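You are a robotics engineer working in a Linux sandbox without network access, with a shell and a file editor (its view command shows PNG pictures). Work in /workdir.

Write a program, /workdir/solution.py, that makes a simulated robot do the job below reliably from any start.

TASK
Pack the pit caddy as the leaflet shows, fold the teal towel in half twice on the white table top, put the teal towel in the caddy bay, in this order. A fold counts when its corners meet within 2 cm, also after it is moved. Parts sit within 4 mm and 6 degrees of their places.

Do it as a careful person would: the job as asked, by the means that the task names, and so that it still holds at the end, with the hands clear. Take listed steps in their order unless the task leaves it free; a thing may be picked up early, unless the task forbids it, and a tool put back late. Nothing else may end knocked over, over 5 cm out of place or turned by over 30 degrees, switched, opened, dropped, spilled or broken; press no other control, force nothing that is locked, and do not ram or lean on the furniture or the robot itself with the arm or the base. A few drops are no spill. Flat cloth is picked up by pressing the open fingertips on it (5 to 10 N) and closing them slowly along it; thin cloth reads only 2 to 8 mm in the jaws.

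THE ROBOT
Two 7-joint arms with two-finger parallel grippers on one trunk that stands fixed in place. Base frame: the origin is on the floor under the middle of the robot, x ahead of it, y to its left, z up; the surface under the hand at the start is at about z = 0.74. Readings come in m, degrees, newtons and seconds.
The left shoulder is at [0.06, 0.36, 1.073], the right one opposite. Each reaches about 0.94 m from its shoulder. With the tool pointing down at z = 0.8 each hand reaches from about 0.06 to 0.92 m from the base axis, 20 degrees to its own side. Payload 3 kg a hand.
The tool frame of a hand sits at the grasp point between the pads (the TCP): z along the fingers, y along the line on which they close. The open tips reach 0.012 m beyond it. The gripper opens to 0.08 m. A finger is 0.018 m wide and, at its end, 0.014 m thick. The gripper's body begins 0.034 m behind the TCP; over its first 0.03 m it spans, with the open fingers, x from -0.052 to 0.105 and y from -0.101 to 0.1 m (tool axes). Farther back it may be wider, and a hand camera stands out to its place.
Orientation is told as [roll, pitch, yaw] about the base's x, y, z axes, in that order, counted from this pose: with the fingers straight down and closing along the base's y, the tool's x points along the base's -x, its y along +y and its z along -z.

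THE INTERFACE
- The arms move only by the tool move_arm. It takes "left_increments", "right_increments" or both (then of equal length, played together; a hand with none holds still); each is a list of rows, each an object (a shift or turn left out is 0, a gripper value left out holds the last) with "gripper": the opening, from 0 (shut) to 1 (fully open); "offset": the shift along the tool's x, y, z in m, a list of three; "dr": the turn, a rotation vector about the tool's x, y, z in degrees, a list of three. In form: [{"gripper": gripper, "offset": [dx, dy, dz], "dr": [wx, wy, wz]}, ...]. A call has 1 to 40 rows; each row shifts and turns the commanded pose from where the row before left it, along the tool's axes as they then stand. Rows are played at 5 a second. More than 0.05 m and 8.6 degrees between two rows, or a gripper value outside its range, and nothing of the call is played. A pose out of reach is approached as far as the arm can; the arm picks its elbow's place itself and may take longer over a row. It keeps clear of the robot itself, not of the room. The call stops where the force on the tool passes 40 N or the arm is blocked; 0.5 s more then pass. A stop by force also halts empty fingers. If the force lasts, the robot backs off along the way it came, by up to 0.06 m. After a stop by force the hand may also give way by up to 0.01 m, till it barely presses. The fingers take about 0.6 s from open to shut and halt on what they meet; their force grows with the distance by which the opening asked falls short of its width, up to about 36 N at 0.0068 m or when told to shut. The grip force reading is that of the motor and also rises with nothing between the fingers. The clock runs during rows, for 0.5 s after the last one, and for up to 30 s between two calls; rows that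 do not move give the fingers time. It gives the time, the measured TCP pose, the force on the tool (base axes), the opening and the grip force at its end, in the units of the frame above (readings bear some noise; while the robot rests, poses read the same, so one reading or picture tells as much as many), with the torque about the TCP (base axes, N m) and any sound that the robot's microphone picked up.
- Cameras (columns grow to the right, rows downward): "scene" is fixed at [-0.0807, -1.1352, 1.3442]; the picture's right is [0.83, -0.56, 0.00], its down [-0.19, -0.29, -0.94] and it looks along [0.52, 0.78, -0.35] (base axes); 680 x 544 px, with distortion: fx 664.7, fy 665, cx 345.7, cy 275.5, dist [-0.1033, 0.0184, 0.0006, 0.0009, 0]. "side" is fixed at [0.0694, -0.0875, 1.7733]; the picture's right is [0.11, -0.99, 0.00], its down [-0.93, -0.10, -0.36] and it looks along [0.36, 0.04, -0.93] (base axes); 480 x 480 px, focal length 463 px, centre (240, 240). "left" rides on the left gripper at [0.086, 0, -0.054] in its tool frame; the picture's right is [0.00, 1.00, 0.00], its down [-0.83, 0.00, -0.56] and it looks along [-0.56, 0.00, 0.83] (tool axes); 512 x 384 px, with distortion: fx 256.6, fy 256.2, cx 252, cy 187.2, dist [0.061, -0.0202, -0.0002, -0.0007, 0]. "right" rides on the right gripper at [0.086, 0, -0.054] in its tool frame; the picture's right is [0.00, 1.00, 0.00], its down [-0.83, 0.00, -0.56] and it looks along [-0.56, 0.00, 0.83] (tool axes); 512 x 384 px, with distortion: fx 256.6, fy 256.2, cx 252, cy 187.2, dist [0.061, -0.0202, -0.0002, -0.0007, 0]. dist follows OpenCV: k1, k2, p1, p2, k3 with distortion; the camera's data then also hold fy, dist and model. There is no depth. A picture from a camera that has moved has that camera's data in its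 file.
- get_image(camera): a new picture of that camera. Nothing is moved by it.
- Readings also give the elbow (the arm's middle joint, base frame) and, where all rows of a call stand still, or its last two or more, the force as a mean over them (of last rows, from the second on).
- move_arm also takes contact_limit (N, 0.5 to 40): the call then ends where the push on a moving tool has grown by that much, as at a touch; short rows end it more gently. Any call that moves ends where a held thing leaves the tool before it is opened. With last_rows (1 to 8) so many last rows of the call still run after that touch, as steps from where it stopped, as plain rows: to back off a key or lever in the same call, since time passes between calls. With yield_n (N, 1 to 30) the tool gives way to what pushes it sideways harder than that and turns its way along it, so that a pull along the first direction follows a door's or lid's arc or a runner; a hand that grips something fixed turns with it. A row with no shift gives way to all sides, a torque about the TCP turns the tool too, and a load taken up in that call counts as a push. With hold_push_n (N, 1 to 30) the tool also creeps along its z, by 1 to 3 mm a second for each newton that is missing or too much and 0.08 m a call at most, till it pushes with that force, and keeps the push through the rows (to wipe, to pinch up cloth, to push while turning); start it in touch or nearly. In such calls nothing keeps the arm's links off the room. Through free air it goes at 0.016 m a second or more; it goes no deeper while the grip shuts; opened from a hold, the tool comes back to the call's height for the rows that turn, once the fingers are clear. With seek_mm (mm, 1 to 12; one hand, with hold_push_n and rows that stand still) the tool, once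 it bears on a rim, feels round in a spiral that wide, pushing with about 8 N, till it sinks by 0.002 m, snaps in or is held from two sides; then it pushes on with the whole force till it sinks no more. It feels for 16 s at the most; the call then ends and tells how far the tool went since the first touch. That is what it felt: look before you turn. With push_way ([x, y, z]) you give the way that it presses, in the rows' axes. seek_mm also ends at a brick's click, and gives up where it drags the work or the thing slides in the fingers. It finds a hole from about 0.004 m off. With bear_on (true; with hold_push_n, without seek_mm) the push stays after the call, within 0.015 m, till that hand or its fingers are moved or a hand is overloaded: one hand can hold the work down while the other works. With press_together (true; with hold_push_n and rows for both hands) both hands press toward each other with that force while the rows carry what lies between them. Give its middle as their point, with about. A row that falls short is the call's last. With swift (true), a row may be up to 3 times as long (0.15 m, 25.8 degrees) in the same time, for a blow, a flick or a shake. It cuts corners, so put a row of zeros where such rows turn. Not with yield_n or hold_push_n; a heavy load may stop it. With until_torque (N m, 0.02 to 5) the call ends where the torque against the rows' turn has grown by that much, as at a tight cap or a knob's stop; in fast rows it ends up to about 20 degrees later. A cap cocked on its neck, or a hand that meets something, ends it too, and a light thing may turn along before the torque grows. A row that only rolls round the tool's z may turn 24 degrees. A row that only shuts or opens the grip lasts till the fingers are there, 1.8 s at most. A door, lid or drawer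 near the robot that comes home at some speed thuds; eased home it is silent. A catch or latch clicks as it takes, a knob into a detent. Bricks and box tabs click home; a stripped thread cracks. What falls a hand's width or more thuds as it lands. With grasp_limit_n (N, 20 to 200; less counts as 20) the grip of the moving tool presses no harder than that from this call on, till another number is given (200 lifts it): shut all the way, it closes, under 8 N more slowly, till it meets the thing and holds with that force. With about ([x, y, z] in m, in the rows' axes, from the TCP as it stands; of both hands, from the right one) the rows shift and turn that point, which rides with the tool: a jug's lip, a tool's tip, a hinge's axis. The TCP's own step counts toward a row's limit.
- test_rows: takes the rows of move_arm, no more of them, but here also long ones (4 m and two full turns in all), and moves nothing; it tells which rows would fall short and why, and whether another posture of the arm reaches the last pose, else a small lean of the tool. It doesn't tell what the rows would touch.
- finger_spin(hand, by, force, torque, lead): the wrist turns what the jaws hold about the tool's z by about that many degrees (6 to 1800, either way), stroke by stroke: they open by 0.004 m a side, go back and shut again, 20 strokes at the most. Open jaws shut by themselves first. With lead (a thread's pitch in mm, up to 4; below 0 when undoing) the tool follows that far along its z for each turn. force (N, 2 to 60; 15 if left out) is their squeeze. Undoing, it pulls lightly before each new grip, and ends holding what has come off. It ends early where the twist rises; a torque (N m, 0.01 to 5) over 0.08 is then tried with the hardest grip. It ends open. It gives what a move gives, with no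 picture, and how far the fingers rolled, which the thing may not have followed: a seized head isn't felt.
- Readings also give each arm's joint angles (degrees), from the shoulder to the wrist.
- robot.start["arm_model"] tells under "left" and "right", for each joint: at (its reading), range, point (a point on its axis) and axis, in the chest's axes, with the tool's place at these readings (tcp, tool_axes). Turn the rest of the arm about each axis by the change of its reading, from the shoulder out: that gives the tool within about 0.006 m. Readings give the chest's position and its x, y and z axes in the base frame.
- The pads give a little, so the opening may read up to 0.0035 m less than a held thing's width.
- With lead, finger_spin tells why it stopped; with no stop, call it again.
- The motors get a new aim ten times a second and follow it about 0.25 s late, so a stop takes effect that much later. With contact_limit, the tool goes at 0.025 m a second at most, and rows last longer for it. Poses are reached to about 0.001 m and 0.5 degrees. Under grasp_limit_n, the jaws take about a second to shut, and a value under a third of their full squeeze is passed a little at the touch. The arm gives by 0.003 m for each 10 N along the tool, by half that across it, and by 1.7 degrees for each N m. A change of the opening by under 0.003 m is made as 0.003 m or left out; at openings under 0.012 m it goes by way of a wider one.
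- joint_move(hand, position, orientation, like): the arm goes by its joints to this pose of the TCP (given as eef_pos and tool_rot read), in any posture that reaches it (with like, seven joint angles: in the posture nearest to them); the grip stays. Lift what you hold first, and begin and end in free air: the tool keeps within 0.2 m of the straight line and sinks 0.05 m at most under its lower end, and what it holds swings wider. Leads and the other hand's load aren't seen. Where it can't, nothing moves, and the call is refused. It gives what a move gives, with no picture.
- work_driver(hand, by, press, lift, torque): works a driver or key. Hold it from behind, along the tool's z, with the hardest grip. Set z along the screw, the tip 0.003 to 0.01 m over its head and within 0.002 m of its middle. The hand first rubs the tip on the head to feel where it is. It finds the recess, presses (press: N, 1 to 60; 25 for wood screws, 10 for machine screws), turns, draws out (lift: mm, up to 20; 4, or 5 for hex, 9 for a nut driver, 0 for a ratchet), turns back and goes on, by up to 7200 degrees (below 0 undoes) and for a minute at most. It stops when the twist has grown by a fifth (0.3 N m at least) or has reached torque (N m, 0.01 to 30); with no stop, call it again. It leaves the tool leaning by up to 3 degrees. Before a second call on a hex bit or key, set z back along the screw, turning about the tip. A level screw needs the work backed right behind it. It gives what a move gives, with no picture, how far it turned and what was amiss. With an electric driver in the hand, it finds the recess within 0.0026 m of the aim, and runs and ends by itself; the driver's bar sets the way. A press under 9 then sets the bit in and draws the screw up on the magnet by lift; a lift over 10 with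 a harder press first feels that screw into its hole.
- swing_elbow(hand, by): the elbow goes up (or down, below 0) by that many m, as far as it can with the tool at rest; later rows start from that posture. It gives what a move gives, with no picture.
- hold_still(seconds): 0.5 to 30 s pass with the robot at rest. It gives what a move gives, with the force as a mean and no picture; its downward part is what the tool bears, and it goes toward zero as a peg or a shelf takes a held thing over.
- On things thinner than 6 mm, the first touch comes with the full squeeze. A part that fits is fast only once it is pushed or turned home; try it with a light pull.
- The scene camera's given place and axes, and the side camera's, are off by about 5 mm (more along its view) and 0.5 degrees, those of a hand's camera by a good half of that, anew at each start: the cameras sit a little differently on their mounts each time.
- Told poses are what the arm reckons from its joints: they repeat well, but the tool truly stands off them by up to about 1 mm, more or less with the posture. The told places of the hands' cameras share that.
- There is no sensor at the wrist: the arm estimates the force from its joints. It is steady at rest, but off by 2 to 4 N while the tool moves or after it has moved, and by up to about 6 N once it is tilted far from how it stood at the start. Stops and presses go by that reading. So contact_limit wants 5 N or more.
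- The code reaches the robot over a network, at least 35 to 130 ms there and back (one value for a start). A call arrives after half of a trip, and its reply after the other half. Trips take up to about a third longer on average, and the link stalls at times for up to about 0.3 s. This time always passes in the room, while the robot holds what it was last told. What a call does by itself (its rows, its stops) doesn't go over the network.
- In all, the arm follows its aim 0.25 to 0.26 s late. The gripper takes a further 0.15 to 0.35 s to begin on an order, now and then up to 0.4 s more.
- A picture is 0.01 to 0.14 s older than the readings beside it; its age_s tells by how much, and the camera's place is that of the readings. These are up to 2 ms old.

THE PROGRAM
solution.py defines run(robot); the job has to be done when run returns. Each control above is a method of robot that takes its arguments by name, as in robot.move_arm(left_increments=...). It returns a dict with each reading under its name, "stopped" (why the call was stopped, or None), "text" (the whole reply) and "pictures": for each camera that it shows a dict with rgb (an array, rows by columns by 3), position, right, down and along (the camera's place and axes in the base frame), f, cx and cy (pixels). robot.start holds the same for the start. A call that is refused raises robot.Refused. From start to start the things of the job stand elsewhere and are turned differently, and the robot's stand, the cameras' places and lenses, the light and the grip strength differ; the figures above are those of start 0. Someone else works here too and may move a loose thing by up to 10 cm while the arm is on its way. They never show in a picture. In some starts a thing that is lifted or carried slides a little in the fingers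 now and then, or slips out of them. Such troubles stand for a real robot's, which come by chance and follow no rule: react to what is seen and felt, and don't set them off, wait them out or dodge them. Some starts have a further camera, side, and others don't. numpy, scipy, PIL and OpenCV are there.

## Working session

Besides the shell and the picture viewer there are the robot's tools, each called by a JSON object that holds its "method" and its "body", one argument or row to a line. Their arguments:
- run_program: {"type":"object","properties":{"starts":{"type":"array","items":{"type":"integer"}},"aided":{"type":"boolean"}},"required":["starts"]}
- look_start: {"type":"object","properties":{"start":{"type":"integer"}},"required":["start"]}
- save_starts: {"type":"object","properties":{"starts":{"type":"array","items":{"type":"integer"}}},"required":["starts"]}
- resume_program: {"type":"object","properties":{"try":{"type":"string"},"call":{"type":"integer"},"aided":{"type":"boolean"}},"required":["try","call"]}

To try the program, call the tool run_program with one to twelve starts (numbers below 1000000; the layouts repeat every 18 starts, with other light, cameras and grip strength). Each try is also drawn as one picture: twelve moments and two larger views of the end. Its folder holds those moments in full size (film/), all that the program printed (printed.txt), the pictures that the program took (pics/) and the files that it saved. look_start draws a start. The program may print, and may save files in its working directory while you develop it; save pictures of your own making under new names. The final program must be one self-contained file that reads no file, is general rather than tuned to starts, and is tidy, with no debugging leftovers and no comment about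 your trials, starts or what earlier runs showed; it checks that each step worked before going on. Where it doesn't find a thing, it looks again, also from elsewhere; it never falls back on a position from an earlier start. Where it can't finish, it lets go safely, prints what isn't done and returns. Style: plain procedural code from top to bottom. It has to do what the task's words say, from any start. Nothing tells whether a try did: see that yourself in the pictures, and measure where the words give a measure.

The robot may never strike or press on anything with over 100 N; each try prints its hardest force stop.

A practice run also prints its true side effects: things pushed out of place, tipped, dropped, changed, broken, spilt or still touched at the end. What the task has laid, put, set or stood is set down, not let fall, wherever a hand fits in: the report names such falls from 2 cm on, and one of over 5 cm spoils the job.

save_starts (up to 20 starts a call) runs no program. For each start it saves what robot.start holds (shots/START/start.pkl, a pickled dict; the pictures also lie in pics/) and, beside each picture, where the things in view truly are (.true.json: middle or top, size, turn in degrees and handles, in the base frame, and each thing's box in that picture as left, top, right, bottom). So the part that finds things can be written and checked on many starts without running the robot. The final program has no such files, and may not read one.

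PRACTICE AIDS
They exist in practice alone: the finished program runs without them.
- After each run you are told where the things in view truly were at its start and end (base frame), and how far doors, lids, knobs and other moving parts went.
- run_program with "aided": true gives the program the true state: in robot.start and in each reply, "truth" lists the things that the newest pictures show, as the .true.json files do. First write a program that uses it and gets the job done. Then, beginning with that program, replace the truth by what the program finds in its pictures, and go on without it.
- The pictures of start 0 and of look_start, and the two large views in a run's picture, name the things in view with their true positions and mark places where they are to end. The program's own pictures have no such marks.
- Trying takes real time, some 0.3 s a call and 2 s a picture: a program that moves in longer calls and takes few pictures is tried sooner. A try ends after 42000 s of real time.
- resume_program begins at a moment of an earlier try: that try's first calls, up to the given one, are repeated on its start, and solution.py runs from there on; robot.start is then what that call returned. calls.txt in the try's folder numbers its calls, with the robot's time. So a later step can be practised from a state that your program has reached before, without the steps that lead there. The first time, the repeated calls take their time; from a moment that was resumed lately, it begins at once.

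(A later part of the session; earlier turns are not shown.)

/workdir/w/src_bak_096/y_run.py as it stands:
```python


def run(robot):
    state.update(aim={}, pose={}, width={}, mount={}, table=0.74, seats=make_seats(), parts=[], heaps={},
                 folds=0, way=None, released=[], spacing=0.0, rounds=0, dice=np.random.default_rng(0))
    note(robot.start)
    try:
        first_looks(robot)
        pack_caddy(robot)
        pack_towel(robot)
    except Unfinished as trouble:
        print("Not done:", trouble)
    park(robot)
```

```bash
cd /workdir; wc -l src/*.py; cat src/y_run.py; cat build.sh; cat w/e5.py
```

```text
    80 src/a_base.py
   196 src/b_cam.py
   195 src/c_move.py
   100 src/d_world.py
   280 src/e_find.py
   131 src/f_survey.py
   354 src/g_pack.py
   248 src/h_towel_see.py
   370 src/i_towel.py
   312 src/j_fold.py
    13 src/y_run.py
  2279 total


def run(robot):
    state.update(aim={}, pose={}, width={}, mount={}, table=0.74, walls=np.ones(2), seats=make_seats(), parts=[],
                 failed=[], heaps={}, folds=0, way=np.zeros(2), spans=[], rounds=0, dice=np.random.default_rng(0))
    note(robot.start)
    try:
        first_looks(robot)
        pack_caddy(robot)
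        pack_towel(robot)
    except Unfinished as trouble:
        print("Not done:", trouble)
    park(robot)
#!/bin/bash
# ./build.sh [extra files...]  -> solution.py
cd /workdir && python3 w/lint.py && cat src/*.py "$@" > solution.py && python3 -c "import solution" && wc -l solution.py

# ---- batch: accept by truth, verifier pictures logged
ROUNDS = 30
def tgap(robot, tag):
    c = truth_corners(); w = state["way"]
    if c is None or not w.any(): log("GAP", tag, "none"); return 1.0
    d = c - c.mean(0); g = length(c[:, None] - c).max()
    log("GAP", tag, round(g * 1000), np.round(np.c_[d[:, :2] @ w, d[:, :2] @ left_of(w) * -state["hems"], c[:, 2] - .74] * 1000).ravel()); return g
_tr = take_ridge
def take_ridge(robot, first, *a):
    r = _tr(robot, first, *a)
    log("RIDGE", first, r, state["width"], state["pose"]); return r
_sp = see_packet
def see_packet(robot):
    o = _sp(robot); _D["bay"] = o is not None and (np.abs(caddy_spots(o) - BAY) < BAY_HALF + 0.002).all()
    _D["g"] = tgap(robot, "bay" if _D["bay"] else "table")
    return o
_cm = corners_meet
def corners_meet(robot, outline):
    tip, out = _cm(robot, outline)
    if .014 < _D["g"] < .04:
        pat_tip(robot, tip, out); _cm(robot, outline); _D["g"] = tgap(robot, "pat")
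    return _D["g"] < (.02 if _D["bay"] else .03)
_st = stow_towel
def stow_towel(robot):
    r = _st(robot); log("STOWED", r, _D["g"]); return r
_ft = pack_towel
def pack_towel(robot):
    state["rounds"] = MOST_ROUNDS - ROUNDS; log("PACKED"); _ft(robot); log("DONE")
    print("rounds", state["rounds"] - MOST_ROUNDS + ROUNDS, "gap", _D["g"])
```

```bash
cd /workdir; cat src/j_fold.py
```

```text
# ---------------------------------------------------------------- folding the towel
# Each fold is made by lifting the towel along its fold line, so that the halves hang side by side,
# and sweeping it down on the table with the fold leading.

# The towel after each fold: its size along the fold and across it, and how ragged its outline may be.
STRIP = (TOWEL_LONG + 0.003, TOWEL_SHORT / 2, 0.0103)
PACKET = (TOWEL_SHORT / 2 + 0.002, TOWEL_LONG / 2 + 0.007, 0.0125)
LOOP_OPENING, LOOP_OUT, LOOP_PITCH, LOOP_TURN, LOOP_LIFT = 0.045, 0.004, -15, 18, 0.095
RIDGE_REACH, RIDGE_TIPS, RIDGE_PITCH, RIDGE_SLOPE = 0.108, 0.042, -40, 22
GATE = np.array([BAY[0], -CADDY_HALF[1] - 0.065])
SCOOP_OPENING, SCOOP_ROLL, DRAW_LIFT = 0.03, 7, 0.147
CAMERA_BEHIND = 0.086
MOST_ROUNDS = 150


def sweep_course(hang, end, drag=0.0):
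    """The course for laying a fold; dragging it on at half its height unrolls the ends."""
    return np.array([[0, hang + 0.025], [0.8 * hang, 0.72 * hang], [0.95 * hang + drag, 0.58 * hang],
                     [1.45 * hang + drag, end + 0.01], [1.45 * hang + drag + 0.02, end]])


def ridge_ways(first, loop, outward):
    """The poses for the second fold: one hand pinches the loop and lifts it, the other takes the ridge that rises."""
    second, out = OTHER[first], np.concatenate([outward, np.zeros(outward.shape[:-1] + (4,))], -1)
    pinch = fingertips_down(loop + LOOP_OUT * outward, wrist_yaw(first, loop, heading(-outward))[0], LOOP_PITCH)
    take = raised(fingertips_down(loop - RIDGE_REACH * outward,
                                  wrist_yaw(second, loop, heading(outward))[0], RIDGE_PITCH), RIDGE_TIPS)
    lifted = pinch + [0, 0, LOOP_LIFT, 0, LOOP_TURN, 0]
    return {first: np.stack([pinch, lifted, lifted], -2),
            second: np.stack([raised(take, 0.06) - 0.07 * out, raised(take, 0.04) - 0.04 * out, take], -2)}


def ridge_effort(first, loop, outward):
    crossed = np.maximum(-SIDE[first] * outward[..., 1] - 0.35, 0)
    tight = 0.39 * cramped(first, loop) + 0.8 * cramped(OTHER[first], loop - RIDGE_REACH * outward)
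    return np.maximum(effort(ridge_ways(first, loop, outward)), 0.6 + tight) + 10 * crossed


def strip_lays(pitches, spacing):
    """The ways of laying the first fold, rated also by how well the second one can follow."""
    lays, things = [], cKDTree(obstacles())
    for drag, cost in ((0.065, 0.0), (0.03, 0.3), (0.0, 0.7)):
        course = sweep_course(TOWEL_SHORT / 2 - 0.02, 0.012, drag)
        frames, costs = free_frames(np.arange(-60, 61, 10), [-1, 1], course[-1, 0] - 0.03, TOWEL_LONG + 0.02)
        if len(frames):
            loops = frames[:, :2] + 0.015 * travel(frames)
            later = np.min([ridge_effort(hand, loops, travel(frames)) for hand in HANDS], axis=0)
            around = frames[:, None, :2] + np.array([[-0.28], [-0.2], [0.12]]) * travel(frames)[:, None]
            crowded = things.query(np.insert(around, 2, state["table"] + 0.1, axis=2))[0].min(axis=1) < 0.05
            costs += cost + 2 * np.maximum(later, 0.6) + 2 * (later > 1) + crowded
            lays += rate_lays(frames, costs, HANDS, spacing, course, [[pitches[hand]] for hand in HANDS])
    return lays


def fold_along(robot, first, second):
    """Folds the spread towel along its length, given the ends of a long hem; False if the arms can't."""
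    inward, cloud = left_of(unit(second - first)), obstacles()
    ends = dict(zip(HANDS, sorted((first, second), key=lambda end: -end[1])))
    middles = {hand: ends[hand] + (TOWEL_SHORT / 2 - 0.002) * inward for hand in HANDS}
    across = unit(ends["left"] - ends["right"])

    def pose_at(hand, edge):
        spot = edge - SIDE[hand] * across * 0.012
        return fingertips_down(spot, wrist_yaw(hand, spot, heading(across) - 90 - 90 * SIDE[hand])[0], pitches[hand])

    options = []
    for pitches in (dict(zip(HANDS, pair)) for pair in lattice(NIP_PITCHES, NIP_PITCHES)):
        options.append((pitches, {hand: pose_at(hand, middles[hand]) for hand in HANDS}))
    for pitches, poses in sorted(options, key=lambda option: max(effort(approach(option[1])), 0.75)):
        if (all(can_nip(*item) for item in poses.items()) and free_hands(poses.values(), cloud)
                and strip_lays(pitches, TOWEL_LONG - 0.04) and can_approach(robot, poses)):
            break
    else:
        return False
    if move(robot, approach(poses), opening=NIP_OPENING):
        return True
    for hand in HANDS:
        view, outward = look(robot, hand), SIDE[hand] * across
        edge, base = edge_near(view, middles[hand], outward), edge_near(view, ends[hand] - 0.03 * outward, -inward)
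        if edge is None or base is None:
            return False
        poses[hand] = pose_at(hand, edge + 0.7 * inward * ((base - ends[hand]) @ inward))
    nip(robot, poses)
    missed = {hand: pose for hand, pose in poses.items() if not has_cloth(hand)}
    leave_cloth(robot, list(missed), NIP_OPENING)
    if take_cloth(robot, missed, []) and lift(robot, HANDS, 0.185):
        spacing = pull_taut(robot, TOWEL_LONG)
        ways = all(map(has_cloth, HANDS)) and reach_lay(robot, strip_lays(pitches, spacing))
        if ways and not move(robot, ways, step=0.014):
            leave_cloth(robot, HANDS)
            state.update(folds=1, towel=state["towel"] - 0.05 * state["way"])
            return True
    give_up(robot)
    return True


def packet_lays(pitches, spacing):
    """The ways of laying the second fold so that it points at the end of the caddy's bay."""
    course = sweep_course(TOWEL_LONG / 2 - 0.022, 0.014)
    before, aside, askew, lead = lattice(span(0.07, 0.19, 0.02), span(-0.04, 0.1, 0.02), np.arange(-30, 31, 10), [-1, 1]).T
    way = direction(state["caddy"][2] + 90 + askew)
    ends = in_caddy(GATE)[:2] - way * before[:, None] - left_of(way) * aside[:, None]
    frames = np.c_[ends, heading(way * lead[:, None]), lead]
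    rim = lattice(np.linspace(-course[-1, 0], 0, 4), [-0.08, 0.08])
    room = room_at(ends[:, None] + way[:, None] * rim[:, :1] + left_of(way)[:, None] * rim[:, 1:]).min(axis=1)
    swing = np.abs(frames[:, 2] + 90 - heading(state["aim"]["left"] - state["aim"]["right"]) % 360)
    costs = 0.006 * np.abs(askew) + 0.5 * np.abs(aside) / before + 0.001 * np.abs(wrap(swing)) + 3 * np.abs(before - 0.12)
    fit = (room > 0.01) & (np.abs(frames[:, 2]) < 115) & (np.abs(aside) < 0.6 * before)
    return rate_lays(frames[fit], costs[fit], HANDS, spacing, course, pitches, apart=0.04)


def pinch_loop(robot, hand, loop, outward):
    """Pinches both layers of the strip at its fold, reaching a little farther in after each miss."""
    for deeper in (0.0, 0.003, 0.006):
        if nip(robot, {hand: ridge_ways(hand, loop - deeper * outward, outward)[hand][0]}) and has_cloth(hand, 3):
            return True
        leave_cloth(robot, [hand], LOOP_OPENING)
    return False


def take_ridge(robot, first, loop, outward):
    """Gets hold of the strip's fold line with both hands and brings it level; False if a hand misses."""
    second, ways = OTHER[first], ridge_ways(first, loop, outward)
    if not pinch_loop(robot, first, loop, outward) or go(robot, first, ways[first][1], step=0.01):
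        return False
    for lower in (0.0, 0.012):
        if go(robot, second, *raised(ways[second][1:], -lower), step=0.025, opening=0.08):
            return False
        note(robot.move_arm(**{second + "_increments": [{"gripper": part} for part in (0.7, 0.45, 0.2, 0.0)]}))
        if has_cloth(second, 4):
            pivot, pose = (raised(state["aim"][hand], 0.135) for hand in (first, second))
            tilt = Rotation.from_rotvec(np.r_[left_of(outward), 0] * RIDGE_SLOPE, degrees=True)
            level = {first: [np.r_[pivot[:4], -16, pivot[5]]],
                     second: [np.r_[pivot[:3] + tilt.apply(pose[:3] - pivot[:3]), 0, -20, pose[5]]]}
            return move(robot, level, step=0.015) in (None, "out of reach")
        set_jaws(robot, second, 0.08)
    return False


def fold_across(robot, loop, outward):
    """Folds the strip in half, given the middle of its folded side; False if the arms can't."""
    cloud = obstacles()
    for first in sorted(HANDS, key=lambda hand: ridge_effort(hand, loop, outward)):
        ways = ridge_ways(first, loop, outward)
        lead_in = approach({hand: raised(way[0], 0 if hand == first else -0.1) for hand, way in ways.items()}, 0.17)
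        if (ridge_effort(first, loop, outward) < 1.15 and effort(lead_in) < 1.15
                and all(free_hands([*lead_in[hand], *ways[hand]], cloud, 0.08) for hand in HANDS)
                and in_reach(robot, {hand: [*lead_in[hand], *raised(ways[hand], 0.003)] for hand in HANDS})):
            break
    else:
        return False
    if move(robot, lead_in, opening=LOOP_OPENING):
        return True
    note(robot.swing_elbow(hand=OTHER[first], by=0.2))
    seen = edge_near(look(robot, first), loop, outward)
    if seen is None:
        return False
    if take_ridge(robot, first, seen, outward) and all(map(has_cloth, HANDS)):
        aims = state["aim"]
        lays = packet_lays([[aims[hand][4], -25] for hand in HANDS], length((aims["left"] - aims["right"])[:2]))
        ways = reach_lay(robot, lays)
        if ways and not move(robot, ways, step=0.014):
            leave_cloth(robot, HANDS)
            hems = np.sign(left_of(state["way"]) @ (aims[OTHER[first]] - aims[first])[:2])
            state.update(folds=2, towel=state["towel"] - 0.08 * state["way"], hems=hems)
            return True
    give_up(robot)
    return True


def fold_towel(robot):
    """Spreads the towel till it lies flat and folds it twice, starting anew whenever a fold isn't neat."""
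    while state["rounds"] < MOST_ROUNDS:
        state["rounds"] += 1
        outline, corners = see_towel(robot)
        strip = loop_of(outline, state["way"], *STRIP) if state["folds"] == 1 else None
        hems = sorted(free_hems(outline, state["way"]), key=lambda hem: hem.sum(axis=0) @ state["way"])
        flat = [hem for hem in hems if lies_flat(outline, hem, state["way"])]
        if not (strip and fold_across(robot, *strip) or flat and fold_along(robot, *flat[0])):
            corners = [corner for hem in hems for corner in hem_corners(outline, hem)] + corners
            hands, spacing, flaps = lift_towel(robot, outline, corners)
            if hands:
                lay_flat(robot, hands, spacing, flaps)
        if state["folds"] == 2:
            return
    raise Unfinished("the towel could not be folded neatly")


# ---------------------------------------------------------------- putting the towel away

def see_packet(robot):
    """Looks straight down at the folded towel and the caddy; returns the towel's outline, or None."""
    stand_back(robot)
    x, y = state["towel"]
    for ahead in (0.055, 0.11):
        place = np.r_[max(x + ahead, 0.42), (2 * y + state["caddy"][1]) / 3, state["table"] + SAFE_HEIGHT]
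        view = look_from(robot, "left", np.r_[place, 0, 25, 0])
        outline = towel_outline([view], *work_area(), height=0.004)
        if outline is not None and follow_caddy(view):
            state["towel"] = centre_of(outline)
            break
    return outline


def draw_packet(robot, loop, outward, course):
    """Scoops up the packet's fold and draws it along a course of places in the caddy's frame and heights.

    Most of the packet stays on what it lies on, which keeps the layers together.
    """
    roll = np.radians(SCOOP_ROLL)
    spots = np.array([in_caddy(spot)[:2] for spot in course[:, :2]])
    yaws = segment(wrap(heading(outward) - 90), state["caddy"][2], len(course) + 1)[1:]

    def way_for(loop, pitch):
        scoop = fingertips_down(loop + outward * (0.0095 - SCOOP_OPENING / 2), wrap(heading(outward) - 90), pitch)
        scoop += [0, 0, ground_at(loop) + roll * (SCOOP_OPENING / 2 + FINGERTIP[2]), -SCOOP_ROLL, 0, 0]
        return np.vstack([scoop, fingertips_down(spots, yaws, pitch) + course[:, 2:] * np.eye(6)[2]])

    cloud = obstacles()
    for pitch in sorted((-15, 12, 20), key=lambda pitch: max(effort({"left": way_for(loop, pitch)}), 0.5)):
        way = way_for(loop, pitch)
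        if free_hands(way, cloud, SCOOP_OPENING, 0.002) and in_reach(robot, {"left": [raised(way[0], 0.12), *way]}):
            break
    else:
        return False
    if hop(robot, {"left": raised(way[0], 0.12)}, opening=SCOOP_OPENING):
        return False
    loop = edge_near(look(robot, "left"), loop, outward)
    if loop is None:
        return False
    way = way_for(loop, pitch)
    done = nip(robot, {"left": way[0]}, -outward) and has_cloth("left", 4)
    if done:
        way[0] = raised(state["aim"]["left"], 0.01)
        done = not any(go(robot, "left", *stretch, step=0.012) for stretch in np.array_split(way, 2))
        state["way"] = direction(state["aim"]["left"][5] + 90)
    done = done and has_cloth("left")
    leave_cloth(robot, ["left"], 0.026)
    return done


def look_at_tip(robot, tip, outward, back, heights):
    """A picture of the packet's corner, with the left camera so far inside it and as low as it is free; or None."""
    place, cloud = tip + (CAMERA_BEHIND - back) * outward, obstacles()
    for height in heights:
        pose = np.r_[place, state["table"] + height, 0, 0, wrist_yaw("left", place, heading(outward))[0]]
        way = [at_height(state["aim"]["left"], 0.2), at_height(pose, 0.2), pose]
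        if free_hands([pose, raised(pose, 0.04)], cloud, 0.08) and in_reach(robot, {"left": way}):
            return None if go(robot, "left", *way, opening=0.08) else look(robot, "left")
    return None


def pat_tip(robot, tip, outward):
    """Presses the packet's corners down on each other, coming from inside so that none is turned over."""
    cloud = obstacles()
    for inside, turned in product((0.016, 0.024), (0, 90, -90)):
        spot = tip - inside * outward
        pose = raised(fingertips_down(spot, wrist_yaw("left", spot, heading(outward) + turned)[0], 0), ground_at(spot))
        hover = pose + np.r_[-0.025 * outward, 0.035, 0, 0, 0]
        way = [at_height(state["aim"]["left"], 0.2), at_height(hover, 0.2), hover]
        if free_hands([hover, pose], cloud, 0, 0.003) and in_reach(robot, {"left": [*way, raised(pose, 0.003)]}):
            if not go(robot, "left", *way, opening=0) and not go(robot, "left", raised(pose, 0.008), contact_limit=8):
                note(robot.move_arm(left_increments=[{}] * 5, hold_push_n=NIP_PUSH), exact=["left"])
            go(robot, "left", at_height(state["aim"]["left"], 0.2))
            return


def corners_meet(robot, outline):
    """Looks closely at the place where the towel's four corners lie on each other."""
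    corners = rectangle_of(outline)[0]
    k = (corners @ (state["hems"] * left_of(state["way"]) - state["way"])).argmax()
    tip, outward = corners[k], unit(corners[k] - corners[k - 2])
    look_at_tip(robot, tip, outward, 0.21, (0.065, 0.085, 0.11, 0.14))
    look_at_tip(robot, tip, outward, 0.05, (0.085, 0.11, 0.14, 0.18))
    return tip, outward


def stow_course(grip, lined_up):
    """The course on which the packet is drawn up to the bay's end, or from there over the wall into the bay."""
    if lined_up:
        over = np.array([[-0.165, 0.07], [-0.14, 0.085], [-0.10, 0.10], [-0.04, 0.11], [0.02, 0.11], [0.06, 0.07],
                         [0.086, 0.018]])
        return np.c_[np.full(len(over), BAY[0]), over][over[:, 0] > min(grip[1] + 0.015, 0.08)]
    goal = np.r_[GATE[0], max(GATE[1] - 0.02, grip[1] + 0.05)]
    return np.c_[goal - np.outer([1.3, 0.5, 0], unit(goal - grip)) * DRAW_LIFT, [DRAW_LIFT, 0.65 * DRAW_LIFT, 0.014]]


def stow_towel(robot):
    """Draws the packet up to the bay's end and then into it, looking at it after each step; False if it isn't neat."""
    lined_up = False
    for _ in range(9):
        outline = see_packet(robot)
        if outline is None:
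            break
        in_bay = (np.abs(caddy_spots(outline) - BAY) < BAY_HALF + 0.002).all()
        packet = loop_of(outline, state["way"], *PACKET[:2], 0.007 if in_bay else PACKET[2])
        if packet is None or (lined_up or in_bay) and not corners_meet(robot, outline):
            break
        if in_bay:
            return True
        if draw_packet(robot, *packet, stow_course(caddy_spots(packet[0] - 0.02 * packet[1]), lined_up)):
            state["towel"], lined_up = state["aim"]["left"][:2] - 0.08 * state["way"], True
    return False


def pack_towel(robot):
    chart_table(robot)
    fold_towel(robot)
    while not stow_towel(robot):
        fold_towel(robot)
```

```bash
cd /workdir; cat src/h_towel_see.py
```

```text
# ---------------------------------------------------------------- seeing the towel

TOWEL_LONG, TOWEL_SHORT = 0.389, 0.275
OUTLINE_GAP = 0.002


def plan_view(views, name, low, high, gap, height=0.002):
    """A layer as seen from above on a level: one map for each view, NaN where it doesn't show."""
    xs, ys = np.arange(low[0], high[0], gap), np.arange(low[1], high[1], gap)
    cells = lattice(xs, ys, [state["table"] + height])
    return np.array([sample(layer(view, name), project(view, cells)).reshape(len(xs), len(ys)) for view in views])


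def towel_outline(views, low, high, gap=0.001, height=0.002):
    """The outline of the teal patch that the views agree on, counterclockwise; or None."""
    teal = np.nan_to_num(np.fmin.reduce(plan_view(views, "teal", low, high, gap, height)))
    teal = cv2.morphologyEx(cv2.GaussianBlur(teal, (0, 0), 0.8), cv2.MORPH_CLOSE, np.ones((5, 5), np.uint8))
    patches, _ = cv2.findContours(np.uint8(teal > 0.45), cv2.RETR_EXTERNAL, cv2.CHAIN_APPROX_NONE)
    patch = max(patches, key=cv2.contourArea, default=None)
    if patch is None or cv2.contourArea(patch) * gap ** 2 < 0.001:
        return None
    line = ndimage.gaussian_filter1d(patch[:, 0, ::-1] * gap + np.asarray(low)[:2], 1.5, axis=0, mode="wrap")
    line = line[::int(np.sign(area_of(line)))]
    along = np.r_[0, np.cumsum(length(np.diff(line, axis=0)))]
    return np.c_[tuple(np.interp(np.arange(0, along[-1], OUTLINE_GAP), along, line[:, k]) for k in (0, 1))]


def area_of(outline):
    return np.sum(outline[:, 0] * np.roll(outline[:, 1], -1) - outline[:, 1] * np.roll(outline[:, 0], -1)) / 2


def left_of(way):
    return np.asarray(way)[..., ::-1] * [-1, 1]


def straight_run(points):
    """The line along which these points set out: a point on it, its way, and how far they keep to it."""
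    for count in range(8, min(len(points), 30), 2):
        middle = points[2:count].mean(axis=0)
        way = unit((points[2:count] - middle).T @ np.arange(count - 2))
        if count > 8 and np.abs((points[2:count] - middle) @ left_of(way)).max() > 0.0015:
            break
        run = middle, way, count * OUTLINE_GAP
    return run


def flatness(views, tip, inward):
    """How evenly the cloth is shaded behind a corner, from 0 (in folds) to 1 (flat)."""
    reach, aside = lattice(span(0.012, 0.065, 0.003), span(-25, 25, 5)).T
    points = np.c_[tip + reach[:, None] * direction(heading(inward) + aside), 0 * reach + state["table"] + 0.002]
    shades = [np.log(sample(cv2.GaussianBlur(layer(view, "bright"), (0, 0), 1), project(view, points)) + 0.001)
              for view in views]
    return ramp(np.mean([shade.std() for shade in shades if np.isfinite(shade).all()] or 1), 0.12, 0.06)


def corners_of(outline, views):
    """The outline's pointed places, each with the odds of its being a corner of the towel, the likeliest first."""
    tiny, sharp, pointed, wide = (wrap(heading(np.roll(outline, -reach, axis=0) - outline)
                                       - heading(outline - np.roll(outline, reach, axis=0))) for reach in (4, 8, 20, 40))
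    ahead = (outline - outline.mean(axis=0)) @ state["way"]
    odds = np.exp(1.3 * ramp(tiny, 20, 70) + 1.4 * ramp(pointed, 30, 120) + 0.011 * wide
                  + 28 * area_of(outline) - 6 * ahead - 3.6) * np.where(ahead > 0.02, 0.05 ** bool(state["folds"]), 1)
    corners = []
    for index in np.flatnonzero((sharp > 25) & (sharp == ndimage.maximum_filter1d(sharp, 21, mode="wrap"))):
        onward = np.roll(outline, -index, axis=0)
        (a, way_a, run_a), (b, way_b, run_b) = straight_run(onward), straight_run(np.roll(onward[::-1], 1, axis=0))
        angle = (heading(way_b) - heading(way_a)) % 360
        tip = a + way_a * np.linalg.lstsq(np.c_[way_a, -way_b], b - a, rcond=None)[0][0]
        inward = direction(heading(way_a) + angle / 2)
        square = (np.exp(-((angle - 92) / 18) ** 2) * ramp(length(outline - tip).min(), 0.008, 0.004)
                  * (0.4 + 0.3 * ramp(run_a, 0.016, 0.05) + 0.3 * ramp(run_b, 0.016, 0.05))) > 0.25
        if not square:
            tip, inward = onward[0], left_of(unit(onward[12] - onward[-12]))
        corners.append({"tip": tip, "inward": inward, "square": square, "score": odds[index] / (1 + odds[index]),
                        "flat": flatness(views, tip, inward) > 0.4 and state["folds"] < 2})
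    return sorted(corners, key=lambda corner: -corner["score"])


def rectangle_of(outline):
    """The four corners of the outline's straight sides, counterclockwise from a long side; and its worst stray."""
    corners = cv2.boxPoints(cv2.minAreaRect(np.float32(outline))).astype(float)
    corners = corners[::int(np.sign(area_of(corners)))]
    if length(corners[1] - corners[0]) < length(corners[2] - corners[1]):
        corners = np.roll(corners, 1, axis=0)
    for _ in range(3):
        normals = left_of(unit(np.roll(corners, -1, axis=0) - corners))
        off = dot(outline[:, None] - corners, normals)
        side = off.argmin(axis=1)
        lines = [cv2.fitLine(np.float32(outline[side == k] * 1000), cv2.DIST_HUBER, 0, 0.01, 0.01).ravel()
                 for k in range(4) if np.sum(side == k) > 5]
        if len(lines) < 4:
            break
        corners = np.array([a[2:] + a[:2] * np.linalg.lstsq(np.c_[a[:2], -b[:2]], b[2:] - a[2:], rcond=None)[0][0]
                            for a, b in zip(np.roll(lines, 1, axis=0), lines)], float) / 1000
    missing = length(outline[:, None] - corners).min(axis=0).max()
    return corners, max(np.abs(off.min(axis=1)).max(), missing * 0.7)


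def free_hems(outline, way):
    """The long hems that lie straight at their full length, each as its two ends, counterclockwise.

    A side that was held may be folded in, so only the one that trailed along this way counts,
    unless the towel shows its full width. The corners themselves may be curled.
    """
    corners, hems = rectangle_of(outline)[0], []
    for first, second in (corners[:2], corners[2:]):
        ahead = unit(second - first)
        along, depth = (outline - first) @ ahead, (outline - first) @ left_of(ahead)
        flanks = [along[(depth > 0.03) & (depth < 0.09) & (side * (along - TOWEL_LONG / 2) > 0)] for side in (-1, 1)]
        if min(map(len, flanks)) < 20 or max(map(np.ptp, flanks)) > 0.02:
            continue
        start, end = map(np.median, flanks)
        base = depth[(depth < 0.1) & (along > start + 0.045) & (along < end - 0.045)]
        tucked = TOWEL_SHORT - np.median(depth[depth > 0.16].tolist() or 0)
        if (abs(end - start - TOWEL_LONG) < 0.018 and len(base) and np.abs(base).max() < 0.013
                and -0.02 < tucked < (0.1 if left_of(ahead) @ way > 0.7 else 0.022)):
            hems.append(first + np.outer([start, end], ahead))
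    return hems


def lies_flat(outline, hem, way):
    """Whether the towel lies flat from this hem to beyond its middle, with both corners of the hem showing."""
    ahead = unit(hem[1] - hem[0])
    along, depth = (outline - hem.mean(axis=0)) @ ahead, (outline - hem[0]) @ left_of(ahead)
    flanks = np.abs(along[(depth > 0.02) & (depth < TOWEL_SHORT / 2 + 0.025)]) - length(hem[1] - hem[0]) / 2
    tucked = TOWEL_SHORT - np.median(depth[depth > 0.16])
    return (np.abs(flanks).max() < 0.015 and length(outline[:, None] - hem).min(axis=0).max() < 0.015
            and tucked < (0.068 if left_of(ahead) @ way > 0.7 else 0.008))


def hem_corners(outline, hem):
    """The hem's ends as corners to scoop it up by, moved a little along it to where it isn't curled."""
    ahead = unit(hem[1] - hem[0])
    along = (outline[np.abs((outline - hem[0]) @ left_of(ahead)) < 0.008] - hem[0]) @ ahead
    tips = hem[0] + np.outer(np.clip([along.min(), along.max()], 0, length(hem[1] - hem[0])), ahead)
    return [{"tip": tip, "inward": unit(left_of(ahead) + side * ahead), "square": True, "flat": True, "score": 2.0}
            for tip, end, side in zip(tips, hem, (1, -1)) if length(tip - end) < 0.016]


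def loop_of(outline, way, along, across, ragged):
    """The middle and the outward way of the folded side that led along this way; None unless the fold is neat.

    Neat is a rectangle of about this size along that side and across it. If the corners of the
    layers don't meet, one layer stands out and the rectangle is too large or too ragged.
    """
    corners, stray = rectangle_of(outline)
    sides = np.roll(corners, -1, axis=0) - corners
    lead = (-left_of(unit(sides)) @ way).argmax()
    excess = length(np.roll(sides, -lead, axis=0)) - [along, across] * 2
    if stray > ragged or excess.max() > 0.010 or excess.min() < -0.021:
        return None
    outward = unit(-left_of(sides[lead] - sides[lead - 2]))
    return corners.mean(axis=0) + outward * ((corners[lead] + sides[lead] / 2 - corners.mean(axis=0)) @ outward), outward


def edge_near(view, spot, outward):
    """The towel's edge where it is expected at this spot, as seen from near; None if it isn't there."""
    steps = np.arange(-0.025, 0.0251, 0.0005)
    spots = spot + steps[:, None, None] * outward + span(-0.015, 0.015, 0.003)[:, None] * left_of(outward)
    points = np.dstack([spots, np.full(spots.shape[:2], state["table"] + 0.003)])
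    teal = np.nan_to_num(sample(layer(view, "teal"), project(view, points))) > 0.45
    if teal[:20].mean() < 0.7 or teal[-20:].mean() > 0.3:
        return None
    return spot + outward * np.median(steps[-1 - teal[::-1].argmax(axis=0)])


def work_area():
    """The low and high corner of the part of the table where the towel is looked for."""
    x, y = state["walls"] - ROOM
    return np.array([state.get("front", x - 0.30), y - 0.95]), np.array([x + 0.48, y + 0.2])


def centre_of(outline):
    return (outline.min(axis=0) + outline.max(axis=0)) / 2


def front_edge(views):
    """Where the white table top begins."""
    x, y = state["walls"] - ROOM
    white = np.nan_to_num(plan_view(views, "white", [x - 0.3, y - 0.65], [x, y - 0.2], 0.002)).max(axis=0)
    return x - 0.294 + 0.002 * np.flatnonzero(white.mean(axis=1) < 0.3).max(initial=0)


def chart_table(robot):
    """Notes where the towel and the other heap of cloth lie, and how much room each spot of the table has."""
    x, y = state["walls"] - ROOM
    spots = (("right", 0.0, -0.88, 20), ("right", 0.1, -0.5, 5), ("left", 0.0, -0.3, 20))
    views = [look_from(robot, hand, np.array([x + ahead, y + aside, state["table"] + 0.36, 0, pitch, 0]))
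             for hand, ahead, aside, pitch in spots]
    state.setdefault("front", front_edge(views))
    low, high = work_area()
    outline = towel_outline(views, low, high)
    if outline is None:
        raise Unfinished("the towel was not found")
    state["towel"] = centre_of(outline)
    cells = lattice(np.arange(low[0], high[0], 0.01), np.arange(low[1], high[1], 0.01), [state["table"]])
    state["heaps"] = {"shirt": heap_cloud(views, "yellow", cells[cells[:, 1] < y - 0.25], 0.10)}
    bare = np.nan_to_num([plan_view(views, name, low, high, 0.01) for name in ("white", "teal")]).max(axis=(0, 1))
    bare = ndimage.binary_closing(np.pad(bare > 0.4, 2), iterations=2)
    to_rim = ndimage.distance_transform_edt(bare)[2:-2, 2:-2] * 0.01 - 0.02
    to_things = cKDTree(obstacles()[:, :2]).query(cells[:, :2])[0].reshape(to_rim.shape)
    state["room"] = np.minimum(2 * to_rim, to_things)


def room_at(spots):
    return np.nan_to_num(sample(state["room"].T, (spots[..., :2] - work_area()[0]) / 0.01))


def stand_back(robot):
    """Takes the hands up and away from each other, and raises the elbows."""
    aims = state["aim"]
    apart = min(aims["left"][1] - aims["right"][1] - 0.34, 0)
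    ways = {hand: [roomy(hand, np.r_[aims[hand][0], aims[hand][1] + share * apart * (hand == "right"),
                                     max(aims[hand][2], state["table"] + height), aims[hand][3:]])
                   for share, height in ((0.3, 0.16), (1, SAFE_HEIGHT))] for hand in HANDS}
    if move(robot, ways):
        for hand in HANDS[::-1] * 2:
            go(robot, hand, ways[hand][1], step=0.02)
    for hand in HANDS:
        note(robot.swing_elbow(hand=hand, by=0.2))
    unwind(robot)


def see_towel(robot):
    """Looks at the towel from two sides; returns its outline and its likely corners."""
    def vantage():
        return np.clip(state["towel"], [0.45, -0.4], [0.6, 0.15])

    for _ in range(3):
        stand_back(robot)
        x, y = vantage()
        poses = {hand: roomy(hand, [x - 0.09 * side, y + 0.145 * side, state["table"] + 0.36, 0, -3, -90 * side])
                 for hand, side in SIDE.items()}
        if move(robot, abreast(poses), opening=0.08):
            park(robot)
        views = [look(robot, hand) for hand in HANDS]
        outline = towel_outline(views, *work_area())
        if outline is None:
            chart_table(robot)
            continue
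        state["towel"] = centre_of(outline)
        if abs(vantage()[1] - y) < max(0.26 - np.ptp(outline[:, 1]) / 2, 0.035):
            break
    if outline is None:
        raise Unfinished("the towel was not found")
    return outline, corners_of(outline, views)
```

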